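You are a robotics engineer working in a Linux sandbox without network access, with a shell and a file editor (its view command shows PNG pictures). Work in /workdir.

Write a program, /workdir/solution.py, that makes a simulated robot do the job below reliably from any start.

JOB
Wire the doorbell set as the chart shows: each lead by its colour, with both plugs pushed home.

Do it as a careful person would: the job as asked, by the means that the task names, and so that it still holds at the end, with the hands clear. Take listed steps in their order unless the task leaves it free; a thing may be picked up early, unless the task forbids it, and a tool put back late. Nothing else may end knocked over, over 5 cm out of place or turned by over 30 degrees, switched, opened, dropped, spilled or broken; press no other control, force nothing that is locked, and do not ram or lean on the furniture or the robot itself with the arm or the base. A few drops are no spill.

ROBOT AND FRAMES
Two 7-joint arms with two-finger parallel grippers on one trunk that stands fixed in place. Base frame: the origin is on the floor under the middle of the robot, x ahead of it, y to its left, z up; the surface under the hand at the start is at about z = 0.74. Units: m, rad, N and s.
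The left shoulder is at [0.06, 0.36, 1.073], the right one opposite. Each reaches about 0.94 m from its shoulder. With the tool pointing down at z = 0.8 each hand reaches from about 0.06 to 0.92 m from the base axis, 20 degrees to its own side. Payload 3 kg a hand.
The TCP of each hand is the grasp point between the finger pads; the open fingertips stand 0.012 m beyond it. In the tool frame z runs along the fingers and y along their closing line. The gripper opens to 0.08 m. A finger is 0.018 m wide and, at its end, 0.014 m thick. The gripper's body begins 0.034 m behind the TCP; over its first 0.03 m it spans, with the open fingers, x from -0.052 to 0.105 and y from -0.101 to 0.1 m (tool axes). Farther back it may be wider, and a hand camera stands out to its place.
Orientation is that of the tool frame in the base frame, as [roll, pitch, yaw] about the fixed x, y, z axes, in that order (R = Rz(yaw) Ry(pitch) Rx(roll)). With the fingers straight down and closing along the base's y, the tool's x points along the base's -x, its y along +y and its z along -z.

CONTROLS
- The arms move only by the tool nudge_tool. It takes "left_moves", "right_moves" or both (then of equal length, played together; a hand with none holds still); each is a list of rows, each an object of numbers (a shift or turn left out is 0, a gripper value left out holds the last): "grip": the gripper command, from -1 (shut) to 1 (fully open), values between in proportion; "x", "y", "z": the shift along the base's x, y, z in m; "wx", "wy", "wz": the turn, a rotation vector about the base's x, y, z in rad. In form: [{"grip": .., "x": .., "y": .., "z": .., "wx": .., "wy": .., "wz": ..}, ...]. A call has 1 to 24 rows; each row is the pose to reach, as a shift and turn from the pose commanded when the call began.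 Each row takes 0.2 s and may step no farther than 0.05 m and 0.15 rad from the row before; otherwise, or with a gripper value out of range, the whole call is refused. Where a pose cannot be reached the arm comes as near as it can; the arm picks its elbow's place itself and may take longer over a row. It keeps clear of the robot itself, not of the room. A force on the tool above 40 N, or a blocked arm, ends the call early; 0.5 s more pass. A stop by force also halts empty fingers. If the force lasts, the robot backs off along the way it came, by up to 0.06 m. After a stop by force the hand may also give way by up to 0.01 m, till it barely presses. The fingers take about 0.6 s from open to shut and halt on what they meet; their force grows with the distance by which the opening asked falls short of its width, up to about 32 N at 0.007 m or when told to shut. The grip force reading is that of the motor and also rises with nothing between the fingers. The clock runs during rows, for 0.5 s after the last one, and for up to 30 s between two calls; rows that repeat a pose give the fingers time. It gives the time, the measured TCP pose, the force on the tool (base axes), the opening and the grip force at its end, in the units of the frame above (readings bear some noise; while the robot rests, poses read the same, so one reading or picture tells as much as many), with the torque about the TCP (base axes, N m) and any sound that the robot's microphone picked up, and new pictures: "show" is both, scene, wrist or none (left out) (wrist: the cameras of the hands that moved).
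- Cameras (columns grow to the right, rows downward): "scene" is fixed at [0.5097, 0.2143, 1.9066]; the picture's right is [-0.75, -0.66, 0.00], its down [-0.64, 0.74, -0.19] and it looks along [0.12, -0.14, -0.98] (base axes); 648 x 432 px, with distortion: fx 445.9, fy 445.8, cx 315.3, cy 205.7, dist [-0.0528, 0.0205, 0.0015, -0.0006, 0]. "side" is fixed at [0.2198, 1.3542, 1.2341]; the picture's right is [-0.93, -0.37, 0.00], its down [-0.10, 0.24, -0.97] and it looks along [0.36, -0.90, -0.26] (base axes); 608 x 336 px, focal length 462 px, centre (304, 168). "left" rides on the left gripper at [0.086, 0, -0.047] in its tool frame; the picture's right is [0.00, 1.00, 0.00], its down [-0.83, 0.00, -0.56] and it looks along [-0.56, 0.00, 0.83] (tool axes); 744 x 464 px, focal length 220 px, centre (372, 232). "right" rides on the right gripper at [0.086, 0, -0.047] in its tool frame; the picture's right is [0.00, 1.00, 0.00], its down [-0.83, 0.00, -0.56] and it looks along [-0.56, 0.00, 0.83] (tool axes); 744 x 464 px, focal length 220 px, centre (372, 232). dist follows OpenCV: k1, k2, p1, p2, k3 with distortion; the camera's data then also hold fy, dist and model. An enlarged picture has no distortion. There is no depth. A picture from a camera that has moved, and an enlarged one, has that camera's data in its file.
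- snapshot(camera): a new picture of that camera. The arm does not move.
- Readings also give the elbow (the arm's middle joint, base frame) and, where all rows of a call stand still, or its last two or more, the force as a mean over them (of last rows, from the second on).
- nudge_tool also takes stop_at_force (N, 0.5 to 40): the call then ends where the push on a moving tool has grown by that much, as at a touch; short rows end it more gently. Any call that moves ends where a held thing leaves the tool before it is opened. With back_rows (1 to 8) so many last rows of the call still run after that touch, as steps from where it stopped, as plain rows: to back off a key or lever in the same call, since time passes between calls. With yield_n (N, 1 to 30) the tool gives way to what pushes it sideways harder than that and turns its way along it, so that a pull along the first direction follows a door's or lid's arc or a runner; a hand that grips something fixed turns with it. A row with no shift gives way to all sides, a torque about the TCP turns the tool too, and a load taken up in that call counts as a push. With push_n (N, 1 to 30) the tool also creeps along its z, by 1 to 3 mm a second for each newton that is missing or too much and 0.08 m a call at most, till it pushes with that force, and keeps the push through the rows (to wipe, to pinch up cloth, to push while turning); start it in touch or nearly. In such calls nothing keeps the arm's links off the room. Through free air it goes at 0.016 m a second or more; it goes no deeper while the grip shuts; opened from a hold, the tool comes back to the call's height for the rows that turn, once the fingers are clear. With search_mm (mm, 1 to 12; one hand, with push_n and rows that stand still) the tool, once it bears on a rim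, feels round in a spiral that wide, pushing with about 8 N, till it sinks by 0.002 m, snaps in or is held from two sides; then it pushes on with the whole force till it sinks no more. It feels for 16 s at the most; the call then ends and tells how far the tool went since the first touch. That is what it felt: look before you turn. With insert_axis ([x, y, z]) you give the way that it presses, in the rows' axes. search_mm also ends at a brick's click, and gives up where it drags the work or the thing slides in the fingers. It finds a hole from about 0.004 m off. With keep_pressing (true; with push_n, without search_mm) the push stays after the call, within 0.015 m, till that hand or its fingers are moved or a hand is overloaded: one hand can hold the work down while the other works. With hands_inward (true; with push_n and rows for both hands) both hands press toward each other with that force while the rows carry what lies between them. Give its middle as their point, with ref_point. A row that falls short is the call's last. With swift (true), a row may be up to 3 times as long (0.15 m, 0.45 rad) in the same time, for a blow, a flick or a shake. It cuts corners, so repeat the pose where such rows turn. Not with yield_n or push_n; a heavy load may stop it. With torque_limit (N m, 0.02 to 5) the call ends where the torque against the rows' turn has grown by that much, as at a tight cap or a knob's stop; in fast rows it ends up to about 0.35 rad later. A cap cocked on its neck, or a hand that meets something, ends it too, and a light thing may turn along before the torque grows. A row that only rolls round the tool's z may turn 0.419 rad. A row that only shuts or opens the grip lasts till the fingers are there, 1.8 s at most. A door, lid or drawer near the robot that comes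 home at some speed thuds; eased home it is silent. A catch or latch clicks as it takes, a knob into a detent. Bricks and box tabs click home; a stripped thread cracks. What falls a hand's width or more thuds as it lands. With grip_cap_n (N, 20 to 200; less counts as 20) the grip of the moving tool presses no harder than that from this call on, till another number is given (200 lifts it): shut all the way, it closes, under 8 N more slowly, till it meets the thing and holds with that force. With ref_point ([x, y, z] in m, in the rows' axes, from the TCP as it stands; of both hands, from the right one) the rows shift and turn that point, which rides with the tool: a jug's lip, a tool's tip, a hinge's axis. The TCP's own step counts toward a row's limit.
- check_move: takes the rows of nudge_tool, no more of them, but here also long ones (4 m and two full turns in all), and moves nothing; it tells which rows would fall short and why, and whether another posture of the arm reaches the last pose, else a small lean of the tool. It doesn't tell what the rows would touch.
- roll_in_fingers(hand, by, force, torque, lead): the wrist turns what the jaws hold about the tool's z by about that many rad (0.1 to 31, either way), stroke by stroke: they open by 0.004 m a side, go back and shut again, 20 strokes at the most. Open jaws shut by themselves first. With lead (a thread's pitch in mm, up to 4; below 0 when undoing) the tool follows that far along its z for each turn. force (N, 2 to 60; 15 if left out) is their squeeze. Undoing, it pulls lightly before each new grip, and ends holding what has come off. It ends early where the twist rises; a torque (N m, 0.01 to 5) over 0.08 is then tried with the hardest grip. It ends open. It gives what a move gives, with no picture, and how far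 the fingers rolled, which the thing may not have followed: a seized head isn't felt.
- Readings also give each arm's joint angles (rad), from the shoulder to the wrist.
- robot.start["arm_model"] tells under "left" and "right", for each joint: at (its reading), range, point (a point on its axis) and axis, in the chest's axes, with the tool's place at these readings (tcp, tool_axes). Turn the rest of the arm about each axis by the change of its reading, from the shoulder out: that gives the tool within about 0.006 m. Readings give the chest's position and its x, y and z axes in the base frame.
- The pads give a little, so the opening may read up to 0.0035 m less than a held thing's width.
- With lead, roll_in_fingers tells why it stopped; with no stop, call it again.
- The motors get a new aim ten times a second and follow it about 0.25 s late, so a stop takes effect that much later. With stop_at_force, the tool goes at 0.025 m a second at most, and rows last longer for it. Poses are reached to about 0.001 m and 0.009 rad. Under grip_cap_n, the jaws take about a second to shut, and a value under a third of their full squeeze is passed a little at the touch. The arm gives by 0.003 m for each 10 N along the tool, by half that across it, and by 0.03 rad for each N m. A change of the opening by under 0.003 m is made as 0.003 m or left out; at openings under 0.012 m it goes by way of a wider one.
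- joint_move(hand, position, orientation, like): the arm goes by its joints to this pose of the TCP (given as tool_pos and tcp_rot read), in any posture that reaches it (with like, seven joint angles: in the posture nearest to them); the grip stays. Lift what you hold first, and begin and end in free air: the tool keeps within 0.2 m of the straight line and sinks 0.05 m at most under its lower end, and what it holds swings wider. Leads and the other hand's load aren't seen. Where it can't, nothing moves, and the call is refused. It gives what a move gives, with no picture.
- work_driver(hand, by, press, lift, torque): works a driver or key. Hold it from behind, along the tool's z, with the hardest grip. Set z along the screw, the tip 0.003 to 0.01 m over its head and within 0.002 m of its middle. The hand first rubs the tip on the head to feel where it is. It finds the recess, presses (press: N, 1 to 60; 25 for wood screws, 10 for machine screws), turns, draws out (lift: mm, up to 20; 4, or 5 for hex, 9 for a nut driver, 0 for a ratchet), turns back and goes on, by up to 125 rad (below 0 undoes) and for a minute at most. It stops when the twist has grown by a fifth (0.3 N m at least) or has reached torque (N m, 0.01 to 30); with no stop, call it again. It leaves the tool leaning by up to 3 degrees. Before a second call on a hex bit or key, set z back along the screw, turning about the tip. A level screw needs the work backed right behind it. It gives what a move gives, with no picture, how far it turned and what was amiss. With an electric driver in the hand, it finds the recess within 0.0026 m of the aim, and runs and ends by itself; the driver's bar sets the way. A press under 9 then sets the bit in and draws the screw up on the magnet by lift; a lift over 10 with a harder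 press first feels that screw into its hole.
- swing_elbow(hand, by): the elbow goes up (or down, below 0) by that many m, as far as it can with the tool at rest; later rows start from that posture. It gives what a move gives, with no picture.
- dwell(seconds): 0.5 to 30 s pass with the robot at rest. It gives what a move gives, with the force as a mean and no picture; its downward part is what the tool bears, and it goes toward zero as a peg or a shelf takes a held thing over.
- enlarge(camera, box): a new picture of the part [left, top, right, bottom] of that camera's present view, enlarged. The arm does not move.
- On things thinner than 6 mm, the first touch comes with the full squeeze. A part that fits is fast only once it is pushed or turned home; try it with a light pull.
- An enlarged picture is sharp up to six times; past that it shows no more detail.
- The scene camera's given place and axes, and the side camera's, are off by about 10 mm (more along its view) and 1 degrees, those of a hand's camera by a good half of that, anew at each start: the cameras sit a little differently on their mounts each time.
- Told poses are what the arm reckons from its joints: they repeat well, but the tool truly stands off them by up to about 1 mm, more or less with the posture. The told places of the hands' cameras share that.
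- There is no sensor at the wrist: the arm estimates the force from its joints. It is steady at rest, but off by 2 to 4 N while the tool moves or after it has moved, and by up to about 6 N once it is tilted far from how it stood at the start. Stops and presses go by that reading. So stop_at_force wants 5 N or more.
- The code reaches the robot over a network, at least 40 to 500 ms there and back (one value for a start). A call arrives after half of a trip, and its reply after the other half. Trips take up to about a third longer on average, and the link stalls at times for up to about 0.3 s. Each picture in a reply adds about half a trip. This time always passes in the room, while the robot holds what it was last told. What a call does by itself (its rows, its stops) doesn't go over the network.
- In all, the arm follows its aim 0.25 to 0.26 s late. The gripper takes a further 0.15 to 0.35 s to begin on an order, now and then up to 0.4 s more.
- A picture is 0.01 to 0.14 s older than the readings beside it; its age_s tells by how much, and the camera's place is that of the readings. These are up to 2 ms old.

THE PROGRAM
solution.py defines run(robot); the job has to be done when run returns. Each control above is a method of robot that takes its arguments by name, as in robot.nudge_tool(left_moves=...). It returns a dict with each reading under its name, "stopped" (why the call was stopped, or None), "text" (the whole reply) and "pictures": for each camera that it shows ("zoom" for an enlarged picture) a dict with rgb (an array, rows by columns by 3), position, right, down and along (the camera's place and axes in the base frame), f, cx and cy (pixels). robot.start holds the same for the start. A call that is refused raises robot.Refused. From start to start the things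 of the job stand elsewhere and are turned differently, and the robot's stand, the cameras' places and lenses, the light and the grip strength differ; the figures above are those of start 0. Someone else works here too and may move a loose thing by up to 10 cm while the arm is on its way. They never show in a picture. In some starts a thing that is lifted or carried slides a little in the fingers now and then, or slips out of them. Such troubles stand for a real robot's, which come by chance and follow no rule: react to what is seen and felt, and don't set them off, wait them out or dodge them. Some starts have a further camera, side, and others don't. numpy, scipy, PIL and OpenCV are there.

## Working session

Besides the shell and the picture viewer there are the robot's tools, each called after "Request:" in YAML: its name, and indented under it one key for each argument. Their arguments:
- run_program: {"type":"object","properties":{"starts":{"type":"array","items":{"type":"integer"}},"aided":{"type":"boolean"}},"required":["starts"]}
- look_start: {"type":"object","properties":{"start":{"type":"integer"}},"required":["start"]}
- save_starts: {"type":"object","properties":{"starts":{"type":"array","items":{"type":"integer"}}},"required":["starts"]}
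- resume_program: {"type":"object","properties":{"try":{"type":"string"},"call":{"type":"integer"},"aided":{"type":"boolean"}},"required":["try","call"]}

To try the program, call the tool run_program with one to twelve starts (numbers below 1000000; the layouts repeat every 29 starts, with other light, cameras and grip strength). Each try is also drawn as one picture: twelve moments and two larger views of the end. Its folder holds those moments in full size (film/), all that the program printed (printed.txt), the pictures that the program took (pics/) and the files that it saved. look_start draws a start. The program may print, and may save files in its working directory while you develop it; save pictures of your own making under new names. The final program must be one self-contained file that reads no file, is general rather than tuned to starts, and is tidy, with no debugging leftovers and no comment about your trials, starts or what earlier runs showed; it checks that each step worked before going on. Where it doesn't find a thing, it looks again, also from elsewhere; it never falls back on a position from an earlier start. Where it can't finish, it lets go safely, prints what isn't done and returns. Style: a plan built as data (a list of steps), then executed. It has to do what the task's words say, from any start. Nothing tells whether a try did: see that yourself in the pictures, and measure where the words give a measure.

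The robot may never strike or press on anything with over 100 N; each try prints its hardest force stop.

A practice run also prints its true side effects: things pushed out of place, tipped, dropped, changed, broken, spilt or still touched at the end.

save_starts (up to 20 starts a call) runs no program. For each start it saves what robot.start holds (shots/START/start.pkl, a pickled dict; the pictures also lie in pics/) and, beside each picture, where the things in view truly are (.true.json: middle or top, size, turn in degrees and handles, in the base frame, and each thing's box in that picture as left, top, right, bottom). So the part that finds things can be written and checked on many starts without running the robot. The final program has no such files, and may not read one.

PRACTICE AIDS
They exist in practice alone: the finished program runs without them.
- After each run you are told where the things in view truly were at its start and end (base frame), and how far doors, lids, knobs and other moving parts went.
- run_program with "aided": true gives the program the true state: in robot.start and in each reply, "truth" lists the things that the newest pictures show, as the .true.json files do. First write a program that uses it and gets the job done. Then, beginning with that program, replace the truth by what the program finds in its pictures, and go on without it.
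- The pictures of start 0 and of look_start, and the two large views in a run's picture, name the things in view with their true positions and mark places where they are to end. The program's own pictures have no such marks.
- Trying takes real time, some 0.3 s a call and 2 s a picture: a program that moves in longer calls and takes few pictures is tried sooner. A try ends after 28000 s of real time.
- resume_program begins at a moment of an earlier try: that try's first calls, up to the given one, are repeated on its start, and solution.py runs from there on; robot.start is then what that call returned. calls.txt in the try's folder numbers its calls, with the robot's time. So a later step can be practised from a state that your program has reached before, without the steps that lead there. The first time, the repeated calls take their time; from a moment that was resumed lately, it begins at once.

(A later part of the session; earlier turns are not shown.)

View /workdir/view/a.png

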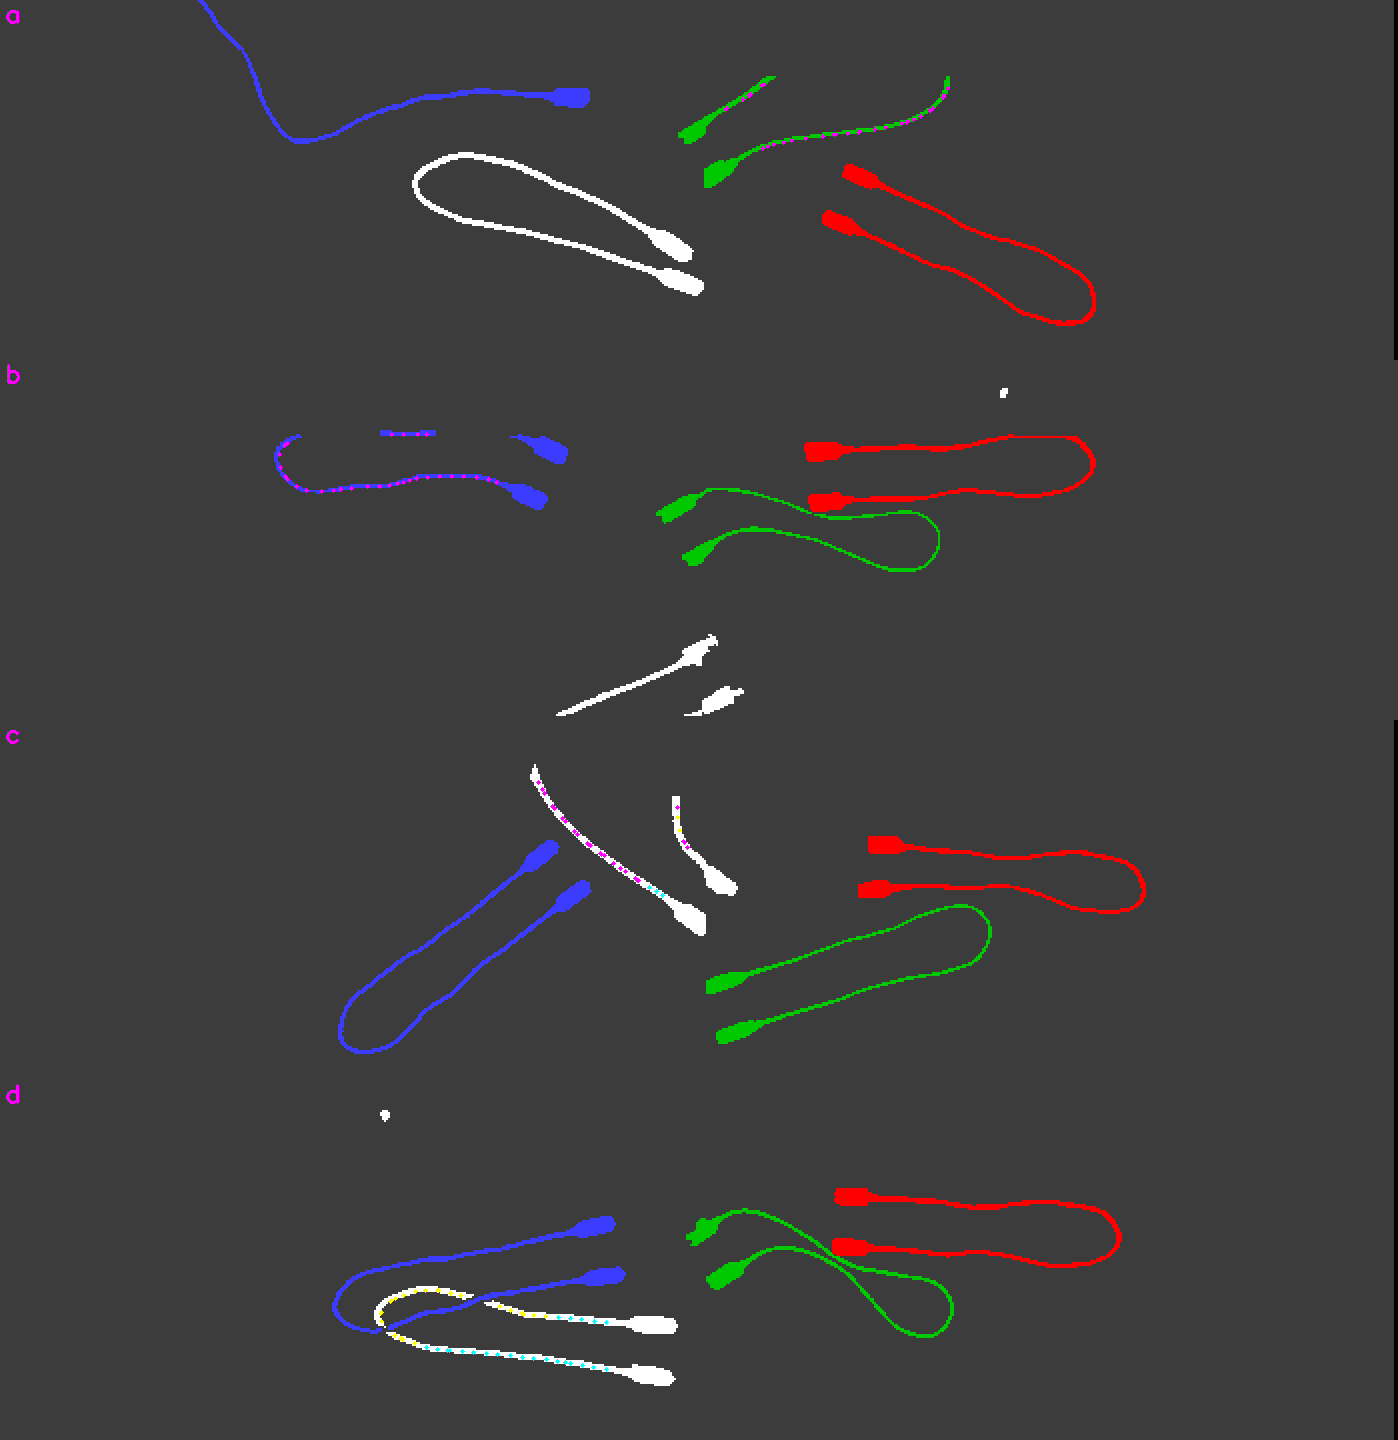

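```bash
cd /workdir && ls && cat mk.sh && wc -l src/*.py && cat src/a_head.py src/b_robot.py
```

```text
base.py
cal1_left.pkl
cal1_right.pkl
g.py
jl.py
ld.py
m.py
mk.sh
mont.py
pics
res.py
rp.py
runs
shots
solution.py
src
src_v1
start0
sv.py
t1.py
t10.py
t11.py
t12.py
t13.py
t14.py
t15.py
t16.py
t17.py
t18.py
t19.py
t2.py
t20.py
t21.py
t22.py
t23.py
t3.py
t4.py
t5.py
t6.py
t7.py
t8.py
t9.py
tr.py
view
cat src/a_head.py src/b_robot.py src/c_sockets.py src/d_bench.py src/e_plugs.py src/f_grasp.py src/g_job.py src/dev_rec.py src/${1:-x_try}.py > solution.py
  110 src/a_head.py
  134 src/b_robot.py
  124 src/c_sockets.py
  121 src/d_bench.py
   19 src/dev_rec.py
  167 src/e_plugs.py
  203 src/f_grasp.py
  288 src/g_job.py
   28 src/x_collect.py
   24 src/x_try.py
 1218 total
"""Wire the doorbell set as its chart shows.

The hands first calibrate their cameras on the brass rings of the sockets and read the chart. The
plan is then one step for each lead and a closing check of all plugs.

A pose is (x, y, z, yaw, pitch) in the base frame, with a roll appended where it matters. A plug's frame has its origin in the middle of
the body and x toward the pin. A hand's frame has its origin at the TCP, x away from the camera,
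y along the closing line and z from the fingertips to the wrist.
"""
import itertools

import cv2
import numpy as np
from scipy import ndimage
from scipy.optimize import least_squares, linear_sum_assignment
from scipy.sparse.csgraph import dijkstra
from scipy.spatial import cKDTree
from scipy.spatial.transform import Rotation

TABLE_Z = 0.74
SOCKET_HEIGHT = 0.030
SOCKET_COUNT = 8
RING_RADIUS = 0.0104
BOX_HALF_WIDTH, WIDE_BOX_DEPTH, BOX_HEIGHT, BOX_TOP_HEIGHT = 0.038, 0.11, 0.068, 0.034
PLUG_HALF_LENGTH, PLUG_HALF_WIDTH, PIN_LENGTH = 0.015, 0.0075, 0.010
LEAD_LENGTH, FOLDED_LENGTH = 0.565, 0.265
COLOURS = ("red", "green", "blue", "white")

SIDES = {"left": 1, "right": -1}
OPENING = 0.030
TOOL_TO_HAND = np.diag([-1.0, 1.0, -1.0])


class Failure(Exception):
    """A move or a check did not turn out as planned."""


# ---------------------------------------------------------------- geometry

def axes_of(pose):
    """The rotation matrix of a pose."""
    cy, sy, cp, sp = np.cos(pose[3]), np.sin(pose[3]), np.cos(pose[4]), np.sin(pose[4])
    axes = np.array([[cy * cp, -sy, -cy * sp], [sy * cp, cy, -sy * sp], [sp, 0.0, cp]])
    if len(pose) == 5:
        return axes
    return axes @ np.array([[1, 0, 0], [0, np.cos(pose[5]), -np.sin(pose[5])], [0, np.sin(pose[5]), np.cos(pose[5])]])


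def placed(pose, points):
    """Points given in the frame of a pose, in the base frame."""
    return np.asarray(points) @ axes_of(pose).T + pose[:3]


def moved(pose, x=0.0, y=0.0, z=0.0, yaw=0.0, pitch=0.0):
    return np.asarray(pose, float) + (x, y, z, yaw, pitch)


def wrapped(angle):
    return (angle + np.pi) % (2 * np.pi) - np.pi


def grid(xs, ys, zs):
    """All combinations of the coordinates, with the given ones that vary as leading axes."""
    return np.squeeze(np.stack(np.meshgrid(xs, ys, zs, indexing="ij"), -1)).astype(float)


class View:
    """A picture of a hand's camera. `fix` is the camera's shift and turn from its told place."""

    def __init__(self, picture, fix):
        self.rgb = np.asarray(picture["rgb"], np.float32)
        self.focal = picture["f"]
        self.centre = np.array([picture["cx"], picture["cy"]])
        self.told_origin = np.array(picture["position"], float)
        told = np.column_stack([picture["right"], picture["down"], picture["along"]])
        self.told_axes = Rotation.from_matrix(told).as_matrix()
        self.correct(fix)

    def correct(self, fix):
        self.origin = self.told_origin + self.told_axes @ fix[:3]
        self.axes = self.told_axes @ Rotation.from_rotvec(fix[3:]).as_matrix()

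    def project(self, points):
        local = (np.asarray(points) - self.origin) @ self.axes
        return self.centre + self.focal * local[..., :2] / np.maximum(local[..., 2:], 1e-3)

    def read(self, image, pixels, outside=0.0):
        """The values of an image at fractional pixels."""
        flat = (pixels.reshape(-1, 2) - 0.5).astype(np.float32)
        rows = np.resize(flat, (len(flat) // 1024 + 1, 1024, 2))
        values = cv2.remap(image, rows, None, cv2.INTER_LINEAR, borderValue=(outside,) * 4)
        return values.reshape(len(rows) * 1024, -1)[:len(flat)].reshape(pixels.shape[:-1] + image.shape[2:])

    def sample(self, image, points, outside=0.0):
        """The values of an image where points of the room show in it."""
        return self.read(image, self.project(points), outside)

    def cover(self, solids, margin=0):
        """The mask of the pixels covered by convex solids, each given by its corners."""
        mask = np.zeros(self.rgb.shape[:2], np.uint8)
        for corners in solids:
            depth = (corners - self.origin) @ self.axes[:, 2] - 0.02
            cuts = [corners[i] + (corners[j] - corners[i]) * depth[i] / (depth[i] - depth[j])
                    for i in np.flatnonzero(depth > 0) for j in np.flatnonzero(depth <= 0)]
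            if depth.max() > 0:
                pixels = self.project(np.vstack([corners[depth > 0], *cuts])) - 0.5
                cv2.fillConvexPoly(mask, cv2.convexHull(np.round(pixels).astype(np.int32)), 1)
        return cv2.dilate(mask, np.ones((2 * margin + 1,) * 2, np.uint8)) > 0


# ---------------------------------------------------------------- the robot

class Rig:
    """The two arms and their cameras, worked in terms of poses."""

    def __init__(self, robot):
        self.robot = robot
        self.reply = robot.start
        self.sounds = []
        self.fix = {hand: np.zeros(6) for hand in SIDES}
        self.shoulder, self.wide, self.mount = {}, {}, {}
        for hand in SIDES:
            joint = robot.start["arm_model"][hand]["point"][0]
            self.shoulder[hand] = np.add(robot.start["chest position"], joint)
            self.wide[hand] = wide = View(robot.start["pictures"][hand], self.fix[hand])
            axes, tcp = self.axes(hand), self.pose(hand)[:3]
            self.mount[hand] = (axes.T @ (wide.origin - tcp), axes.T @ wide.axes)

    def axes(self, hand):
        return Rotation.from_euler("xyz", self.reply[hand + "_tcp_rot"]).as_matrix() @ TOOL_TO_HAND

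    def pose(self, hand):
        """The measured pose, its yaw unwrapped the way the wrist is wound."""
        axes, tcp = self.axes(hand), self.reply[hand + "_tool_pos"]
        wound = self.bearing(hand, tcp) + SIDES[hand] * self.reply[hand + "_joint angles"][6]
        yaw = wound + wrapped(np.arctan2(-axes[0, 1], axes[1, 1]) - wound)
        return np.array([*tcp, yaw, np.arctan2(axes[2, 0], axes[2, 2])])

    def gap(self, hand):
        return self.reply[hand + "_finger_gap"]

    def bearing(self, hand, point):
        return np.arctan2(point[1] - self.shoulder[hand][1], point[0] - self.shoulder[hand][0])

    def camera_in_hand(self, hand):
        """The calibrated place and axes of the camera in the hand's frame."""
        (origin, axes), fix = self.mount[hand], self.fix[hand]
        return origin + axes @ fix[:3], axes @ Rotation.from_rotvec(fix[3:]).as_matrix()

    def within_reach(self, hand, pose):
        """The pose with the yaw at which the wrist can take it, or None if the arm cannot."""
        side, bearing = SIDES[hand], self.bearing(hand, pose)
        wrist_turn = wrapped(side * (pose[3] - bearing) + 0.75) - 0.75
        flange = (placed(pose, (0, 0, 0.207)) - self.shoulder[hand]) @ axes_of(pose)
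        stretch = np.hypot(np.hypot(flange[0], flange[1]) - 0.088, flange[2])
        if stretch > 0.70 or not -3.45 < wrist_turn < 1.9:
            return None
        return np.array([*pose[:3], bearing + side * wrist_turn, pose[4]])

    def nudge(self, **arguments):
        try:
            self.reply = self.robot.nudge_tool(**arguments)
        except self.robot.Refused as refusal:
            raise Failure(f"a move was refused ({refusal})") from refusal
        self.sounds += [line for line in self.reply["text"].splitlines() if line.startswith("heard")]
        return self.reply["stopped"]

    def move(self, paths, step=0.04, opening=None, show="none", **options):
        """Lead each hand of `paths` through its poses, all at once. Returns why it stopped early, if so."""
        legs = {hand: np.array([[*self.pose(hand), np.arctan2(*self.axes(hand)[2, 1:])], *([*pose, 0] for pose in poses)])
                for hand, poses in paths.items()}
        tracks = {}
        for hand, poses in legs.items():
            tracks[hand] = []
            for start, end in zip(poses, poses[1:]):
                size = max(np.linalg.norm((end - start)[:3]) / step, np.linalg.norm((end - start)[3:]) / 0.11)
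                tracks[hand] += list(np.linspace(start, end, int(size) + 2)[1:])
        count = max(map(len, tracks.values())) + 1
        base = {hand: (legs[hand][0, :3], self.axes(hand)) for hand in paths}
        for first in range(0, count, 22):
            moves = {}
            for hand, track in tracks.items():
                poses = (track + [track[-1]] * count)[first:min(first + 22, count)]
                moves[hand + "_moves"] = [self.row(base[hand], pose, opening) for pose in poses]
                base[hand] = (poses[-1][:3], axes_of(poses[-1]))
            stopped = self.nudge(show=show if first + 22 >= count else "none", **moves, **options)
            if stopped:
                return stopped
        return None

    @staticmethod
    def row(base, pose, opening):
        turn = Rotation.from_matrix(axes_of(pose) @ base[1].T).as_rotvec()
        row = dict(zip(("x", "y", "z", "wx", "wy", "wz"), map(float, (*(pose[:3] - base[0]), *turn))))
        return row if opening is None else dict(row, grip=opening / 0.04 - 1)

    def is_at(self, hand, pose, slack=1):
        return bool(np.all(np.abs(self.pose(hand) - pose) < slack * np.array([0.003, 0.003, 0.003, 0.04, 0.04])))

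    def go(self, hand, pose, **options):
        """Move through free air and make sure that the hand arrives."""
        for _ in range(2):
            stopped = self.move({hand: [pose]}, **options)
            if self.is_at(hand, pose):
                return
            if stopped:
                break
        raise Failure(f"the {hand} hand did not arrive")

    def unwind(self, hand, pose):
        """Bring an arm that is stuck at the ends of its joints to a high pose, in the posture it started in."""
        orientation = Rotation.from_matrix(axes_of(pose) @ TOOL_TO_HAND).as_euler("xyz")
        try:
            self.reply = self.robot.joint_move(hand=hand, position=[*map(float, pose[:3])], orientation=orientation.tolist(),
                                               like=list(self.robot.start[hand + "_joint angles"]))
        except self.robot.Refused as refusal:
            raise Failure(f"the {hand} arm is stuck ({refusal})") from refusal

    def open_to(self, hand, opening):
        self.nudge(**{hand + "_moves": [{"grip": opening / 0.04 - 1}]})

    def view(self, hand, picture):
        view = View(picture, self.fix[hand])
        view.hand, view.hand_pose, view.gap = hand, self.pose(hand), self.gap(hand)
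        return view

    def look_from(self, poses, **options):
        """Bring each hand of `poses` to its pose and return the wide views from there."""
        stopped = self.move({hand: [pose] for hand, pose in poses.items()}, show="wrist", **options)
        if stopped:
            raise Failure(f"the hands were stopped on the way to look ({stopped})")
        return [self.view(hand, self.reply["pictures"][hand]) for hand in poses]

    def close_up(self, hand, point, zoom):
        """An enlarged view around a point, from where the hand stands."""
        wide, (origin, axes) = self.wide[hand], self.camera_in_hand(hand)
        local = ((np.asarray(point) - self.pose(hand)[:3]) @ self.axes(hand) - origin) @ axes
        size = np.array(wide.rgb.shape[1::-1])
        half = size / (2 * zoom)
        middle = np.clip(wide.centre + wide.focal * local[:2] / local[2], half, size - half)
        box = [int(round(edge)) for edge in (*(middle - half), *(middle + half))]
        return self.view(hand, self.robot.enlarge(camera=hand, box=box)["pictures"]["zoom"])
```

```bash
cd /workdir && cat src/c_sockets.py src/d_bench.py
```

```text
# ---------------------------------------------------------------- sockets and camera calibration

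def brassiness(view):
    return view.rgb @ np.array([0.5, 0.7, -0.4], np.float32)


def fit_ring(view, brass, centre):
    """The centre of the ring near `centre`, its distance judged by its size, or None if it is no ring."""
    angles = np.linspace(0, 2 * np.pi, 48, endpoint=False)
    spokes = np.column_stack([0 * angles, np.cos(angles), np.sin(angles)])
    design = np.column_stack([spokes[:, 1:], np.ones(len(angles))])
    radii = np.arange(0.006, 0.0145, 0.0002)
    for _ in range(3):
        profiles = view.sample(brass, centre + spokes[:, None] * radii[:, None])
        if profiles.min() <= 0 or np.median(profiles[:, 0]) < 1.15 * np.median(profiles[:, -1]):
            return None
        fall = -ndimage.gaussian_filter1d(profiles, 2, axis=1, order=1)
        weight = np.maximum(fall - 0.5 * fall.max(1, keepdims=True), 0) + 1e-9
        edge = weight @ radii / weight.sum(1)
        good = np.ones(len(edge), bool)
        for _ in range(4):
            circle = np.linalg.lstsq(design[good], edge[good], rcond=None)[0]
            error = np.abs(design @ circle - edge)
            good = error < max(0.0003, 2 * np.median(error))
        centre = view.origin + (centre + (0, *circle[:2]) - view.origin) * RING_RADIUS / circle[2]
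    return centre if np.percentile(error, 85) < 0.0005 else None


def find_rings(view, face_xs):
    """The centres of the socket rings on upright faces near the planes x = face_xs."""
    radius = np.hypot(*np.mgrid[-14:15, -14:15]) * 0.001
    template = cv2.GaussianBlur(((radius < RING_RADIUS) & (radius > 0.003)).astype(np.float32), (0, 0), 1.0)
    brass, height, rings = brassiness(view), TABLE_Z + SOCKET_HEIGHT, []
    for x in face_xs:
        plane = grid(x, np.arange(-0.7, 0.7, 0.001), height + np.arange(-0.045, 0.045, 0.001))
        match = cv2.matchTemplate(view.sample(brass, plane), template, cv2.TM_CCOEFF_NORMED)
        for i, j in zip(*np.nonzero((match == ndimage.maximum_filter(match, 15)) & (match > 0.72))):
            ring = fit_ring(view, brass, plane[i + 14, j + 14])
            if ring is not None and abs(ring[2] - height) < 0.03:
                if all(abs(ring[1] - other[1]) > 0.02 for other in rings):
                    rings.append(ring)
    return rings


def adjust(sightings, fix):
    """Bundle adjustment: the sockets' centres and the cameras' fixes that explain the sightings.

    A sighting is a view and the pixel of a ring in it; `sightings` has a list of them for each socket.
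    Returns the centres, the fixes and, for each sighting, its error in pixels.
    """
    hands = list(fix)
    flat = [(index, view, pixel) for index, group in enumerate(sightings) for view, pixel, _ in group]
    socket = np.array([index for index, _, _ in flat])
    camera = np.array([hands.index(view.hand) for _, view, _ in flat])
    origins = np.array([view.told_origin for _, view, _ in flat])
    axes = np.array([view.told_axes for _, view, _ in flat])
    focal = np.array([[view.focal] for _, view, _ in flat])
    seen = np.array([pixel - view.centre for _, view, pixel in flat])

    def errors(unknown):
        fixes, centres = unknown[:12].reshape(2, 6)[camera], unknown[12:].reshape(-1, 3)[socket]
        local = np.einsum("nij,ni->nj", axes, centres - origins) - fixes[:, :3]
        local = Rotation.from_rotvec(-fixes[:, 3:]).apply(local)
        return np.append(focal * local[:, :2] / local[:, 2:] - seen, unknown[:12] * 10)

    guess = [np.median([ring for _, _, ring in group], axis=0) for group in sightings]
    start = np.concatenate([fix[hand] for hand in hands] + guess)
    best = least_squares(errors, start, x_scale=0.001, loss="soft_l1", f_scale=0.3)
    error = np.linalg.norm(best.fun[:-12].reshape(-1, 2), axis=1)
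    return best.x[12:].reshape(-1, 3), dict(zip(hands, best.x[:12].reshape(2, 6))), error


def group_rings(views, face_x, slant):
    """The rings seen at no more than a slant, by socket from right to left; those seen once are dropped."""
    rays = [(view, ring - view.origin) for view in views for ring in find_rings(view, [face_x])]
    rays = [(view, ray) for view, ray in rays if abs(ray[1]) < slant * ray[0]]
    if not rays:
        raise Failure("the sockets were not found again")
    face_x = np.median([view.origin[0] + ray[0] for view, ray in rays])
    rings = [(view, view.origin + ray * (face_x - view.origin[0]) / ray[0]) for view, ray in rays]
    groups = []
    for view, ring in sorted(rings, key=lambda sighting: sighting[1][1]):
        if not groups or ring[1] - groups[-1][-1][2][1] > 0.018:
            groups.append([])
        groups[-1].append((view, view.project(ring), ring))
    return [group for group in groups if len(group) > 1]


def find_sockets(rig):
    """Look at the row of sockets from several poses and calibrate both cameras on them.

    Returns the sockets' centres, from right to left, and the views.
    """
    for x, y, z in ((0.52, 0.2, 0.92), (0.58, 0.3, 0.92), (0.46, 0.25, 0.95)):
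        views = rig.look_from({hand: (x, side * y, z, 0, 0.5) for hand, side in SIDES.items()}, opening=OPENING)
        rings = np.array([ring for view in views for ring in find_rings(view, np.arange(0.6, 0.95, 0.02))])
        if len(rings) >= 6:
            break
    else:
        raise Failure("the sockets were not found")
    face_x = np.median(rings[:, 0])
    along = rings[np.abs(rings[:, 0] - face_x) < 0.03, 1]
    middle_y = (along.min() + along.max()) / 2

    rounds = [[(-0.13, 0.20, 0.88, 0.0, 0.8), (-0.12, 0.19, 0.87, 0.6, 0.4), (-0.11, 0.20, 0.87, 0.0, 0.2),
               (-0.11, 0.28, 0.87, -0.6, 0.4), (-0.12, 0.30, 0.87, 0.0, 0.5)],
              [(-0.16, 0.35, 0.86, 0.3, 0.5), (-0.16, 0.17, 0.86, -0.3, 0.5)],
              [(-0.10, 0.24, 0.88, 0.2, 0.4), (-0.20, 0.22, 0.86, 0.0, 0.3)]]
    for poses in rounds:
        for x, y, z, yaw, pitch in poses:
            views += rig.look_from({hand: (face_x + x, middle_y + side * y, z, side * yaw, pitch)
                                    for hand, side in SIDES.items()})
        by_hand = [[view for view in views if view.hand == hand] for hand in SIDES]
        for batches, slant in ((by_hand, 1.2), ([views], 2.0)):
            groups = [group for batch in batches for group in group_rings(batch, face_x, slant)]
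            sockets, rig.fix, error = adjust(groups, rig.fix)
            face_x = np.median(sockets[:, 0])
            for view in views:
                view.correct(rig.fix[view.hand])
        if len(sockets) == SOCKET_COUNT and np.percentile(error, 80) < 1.2:
            return sockets, views
    raise Failure(f"{len(sockets)} sockets were found instead of {SOCKET_COUNT}")


# ---------------------------------------------------------------- the table, the boxes and the hand

def block(xs, ys, zs):
    return grid(xs, ys, zs).reshape(-1, 3)


def hand_solids(gap):
    """Convex solids that hold what a hand's camera sees of its own hand, in the hand's frame."""
    fingers = [np.vstack([block((-0.009, 0.009), (side * gap / 2, side * (gap / 2 + 0.015)), -0.012),
                          block((-0.011, 0.011), (side * gap / 2, side * (gap / 2 + 0.020)), 0.010),
                          block((-0.013, 0.013), (side * gap / 2, side * (gap / 2 + 0.038)), 0.035)])
               for side in (1, -1)]
    return fingers + [block((-0.022, 0.022), (-0.1, 0.1), (0.033, 0.06))]


def hand_points(gap):
    """Points on the underside of a hand, in its frame."""
    across = np.linspace(-0.1, 0.1, 21)
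    return np.vstack([*hand_solids(gap)[:2], block((-0.018, 0.018), across, 0.034), block((-0.03, 0.03), across, 0.06),
                      block((0.03, 0.053), (-0.02, 0, 0.02), 0.045),
                      block(np.linspace(-0.11, -0.06, 4), (-0.025, 0, 0.025), 0.033)])


class Bench:
    """The table and the row of boxes, as they follow from the sockets."""

    def __init__(self, sockets):
        self.face_x, height = np.median(sockets, axis=0)[::2]
        self.sockets = block(self.face_x, sockets[:, 1], height)
        self.table_z = height - SOCKET_HEIGHT
        self.middle_y = sockets[:, 1].mean()
        self.table = np.array([[self.face_x - 0.25, self.middle_y - 0.45], [self.face_x, self.middle_y + 0.45]])
        rows = np.split(sockets[:, 1], np.flatnonzero(np.diff(sockets[:, 1]) > 2 * BOX_HALF_WIDTH) + 1)
        self.boxes, self.tops = [], []
        for ys in rows:
            depth = 2 * BOX_HALF_WIDTH if len(ys) == 1 else WIDE_BOX_DEPTH
            self.boxes.append(block((self.face_x, self.face_x + depth), (ys[0] - BOX_HALF_WIDTH, ys[-1] + BOX_HALF_WIDTH),
                                    (self.table_z, self.table_z + BOX_HEIGHT)))
            if len(ys) == 1:
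                self.tops.append(self.boxes[-1] + block((0.006, -0.006), (0.006, -0.006), (BOX_HEIGHT, BOX_TOP_HEIGHT)))
        self.chart_zone = block((self.face_x + 0.13, self.face_x + 0.4), self.middle_y + np.array([-0.4, 0.4]),
                                (self.table_z, self.table_z + 0.3))

    def seat(self, socket):
        """The pose of a plug that is home in a socket."""
        return np.array([*self.sockets[socket] - (PLUG_HALF_LENGTH, 0, 0), 0, 0])

    def has_top(self, socket):
        return any(top[0, 1] < self.sockets[socket, 1] < top[-1, 1] for top in self.tops)

    def plane(self, pitch, height, area=None):
        """A grid of points at a height above the table, or above an area of it."""
        return grid(*(np.arange(*ends, pitch) for ends in np.transpose(self.table if area is None else area)),
                    self.table_z + height)

    def above_boxes(self, poses):
        """The poses of a hand, raised until the way through them is clear of the boxes."""
        for _ in range(25):
            way = np.linspace(poses[0], poses[-1], 1 + 14 * (len(poses) - 1))
            if all(self.clearance(placed(pose, hand_points(OPENING))) > 0.012 for pose in way):
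                break
            poses = [moved(pose, z=0.005) for pose in poses]
        return poses

    def clearance(self, points):
        """The least distance of the points from the boxes and the chart."""
        solids = np.array([*self.boxes, *self.tops, self.chart_zone])
        outside = np.maximum(solids[:, :1] - points, points - solids[:, -1:])
        return np.linalg.norm(np.maximum(outside, 0), axis=2).min()

    def on_table(self, point, margin=0.0):
        return bool(np.all(point[:2] > self.table[0] + margin) and np.all(point[:2] < self.table[1] - margin))

    def measure_table(self, views):
        """Find the table's edges in the views."""
        xs, ys = self.face_x + np.arange(-0.5, 0.22, 0.004), self.middle_y + np.arange(-0.9, 0.9, 0.004)
        plane = grid(xs, ys, self.table_z)
        seen = np.any([view.sample(np.float32(self.tints(view)[-1]), plane) > 0.5 for view in views], axis=0)
        along_x, along_y = xs[seen.sum(1) > 60], ys[seen.sum(0) > 30]
        if len(along_x) and len(along_y):
            self.table = np.array([[along_x[0], along_y[0]], [along_x[-1], along_y[-1]]])

    def tints(self, view):
        """Redness, blueness and lightness against the table; the masks of what is hidden, and of bare table."""
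        scale = view.focal / 220
        hand = view.cover([placed(view.hand_pose, solid) for solid in hand_solids(view.gap)], int(3 * scale))
        hidden = hand | view.cover([*self.boxes, *self.tops, self.chart_zone], int(2 * scale))
        logs = np.log(cv2.GaussianBlur(view.rgb, (0, 0), 0.7) + 3)
        tints = np.stack([logs[..., 0] - logs[..., 1], logs[..., 2] - logs[..., 1], logs[..., 1]], -1)
        top = self.table_mask(view) & ~hidden
        red, blue, light = np.moveaxis(tints - np.median(tints[top if top.any() else ...].reshape(-1, 3)[::7], 0), -1, 0)
        bare = (np.abs(red) < 0.13) & (blue - 0.25 * light < 0.22) & ~hidden
        return red, blue, light, ~top, bare

    def table_mask(self, view):
        rows, columns = np.indices(view.rgb.shape[:2]) + 0.5
        rays = np.stack([columns - view.centre[0], rows - view.centre[1], 0 * rows + view.focal], -1) @ view.axes.T
        spots = view.origin[:2] + rays[..., :2] * (self.table_z - view.origin[2]) / np.minimum(rays[..., 2:], -1e-6)
        return np.all((spots > self.table[0] + 0.002) & (spots < self.table[1] - 0.002), axis=-1)

    def paint(self, view):
        """Give the view its `shares`: for each colour, how far a pixel shows it; NaN where no table would show."""
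        red, blue, light, hidden, bare = self.tints(view)
        bare, window = np.float32(bare & ~hidden), (int(0.23 * view.focal),) * 2

        def local(tint):
            return tint - cv2.blur(tint * bare, window) / (cv2.blur(bare, window) + 0.02)

        def over(value, width):
            return np.clip(value / width + 0.5, 0, 1)

        shares = {"red": over(red - 0.35, 0.2),
                  "green": over(-red - 0.30, 0.2) * over(0.38 - blue, 0.1),
                  "blue": over(local(blue - 0.6 * light) - 0.68, 0.16) * over(blue - 0.38, 0.1) * over(-red - 0.08, 0.06)}
        near_blue = cv2.dilate(shares["blue"], np.ones((5, 5), np.uint8))
        shares["white"] = (over(local(blue - 0.25 * light) - 0.18, 0.1) * over(0.2 - np.abs(red + 0.1), 0.1)
                           * over(local(light) + 0.8, 0.2) * (1 - near_blue))
        view.shares = {name: np.where(hidden, np.nan, share).astype(np.float32) for name, share in shares.items()}
        return view
```

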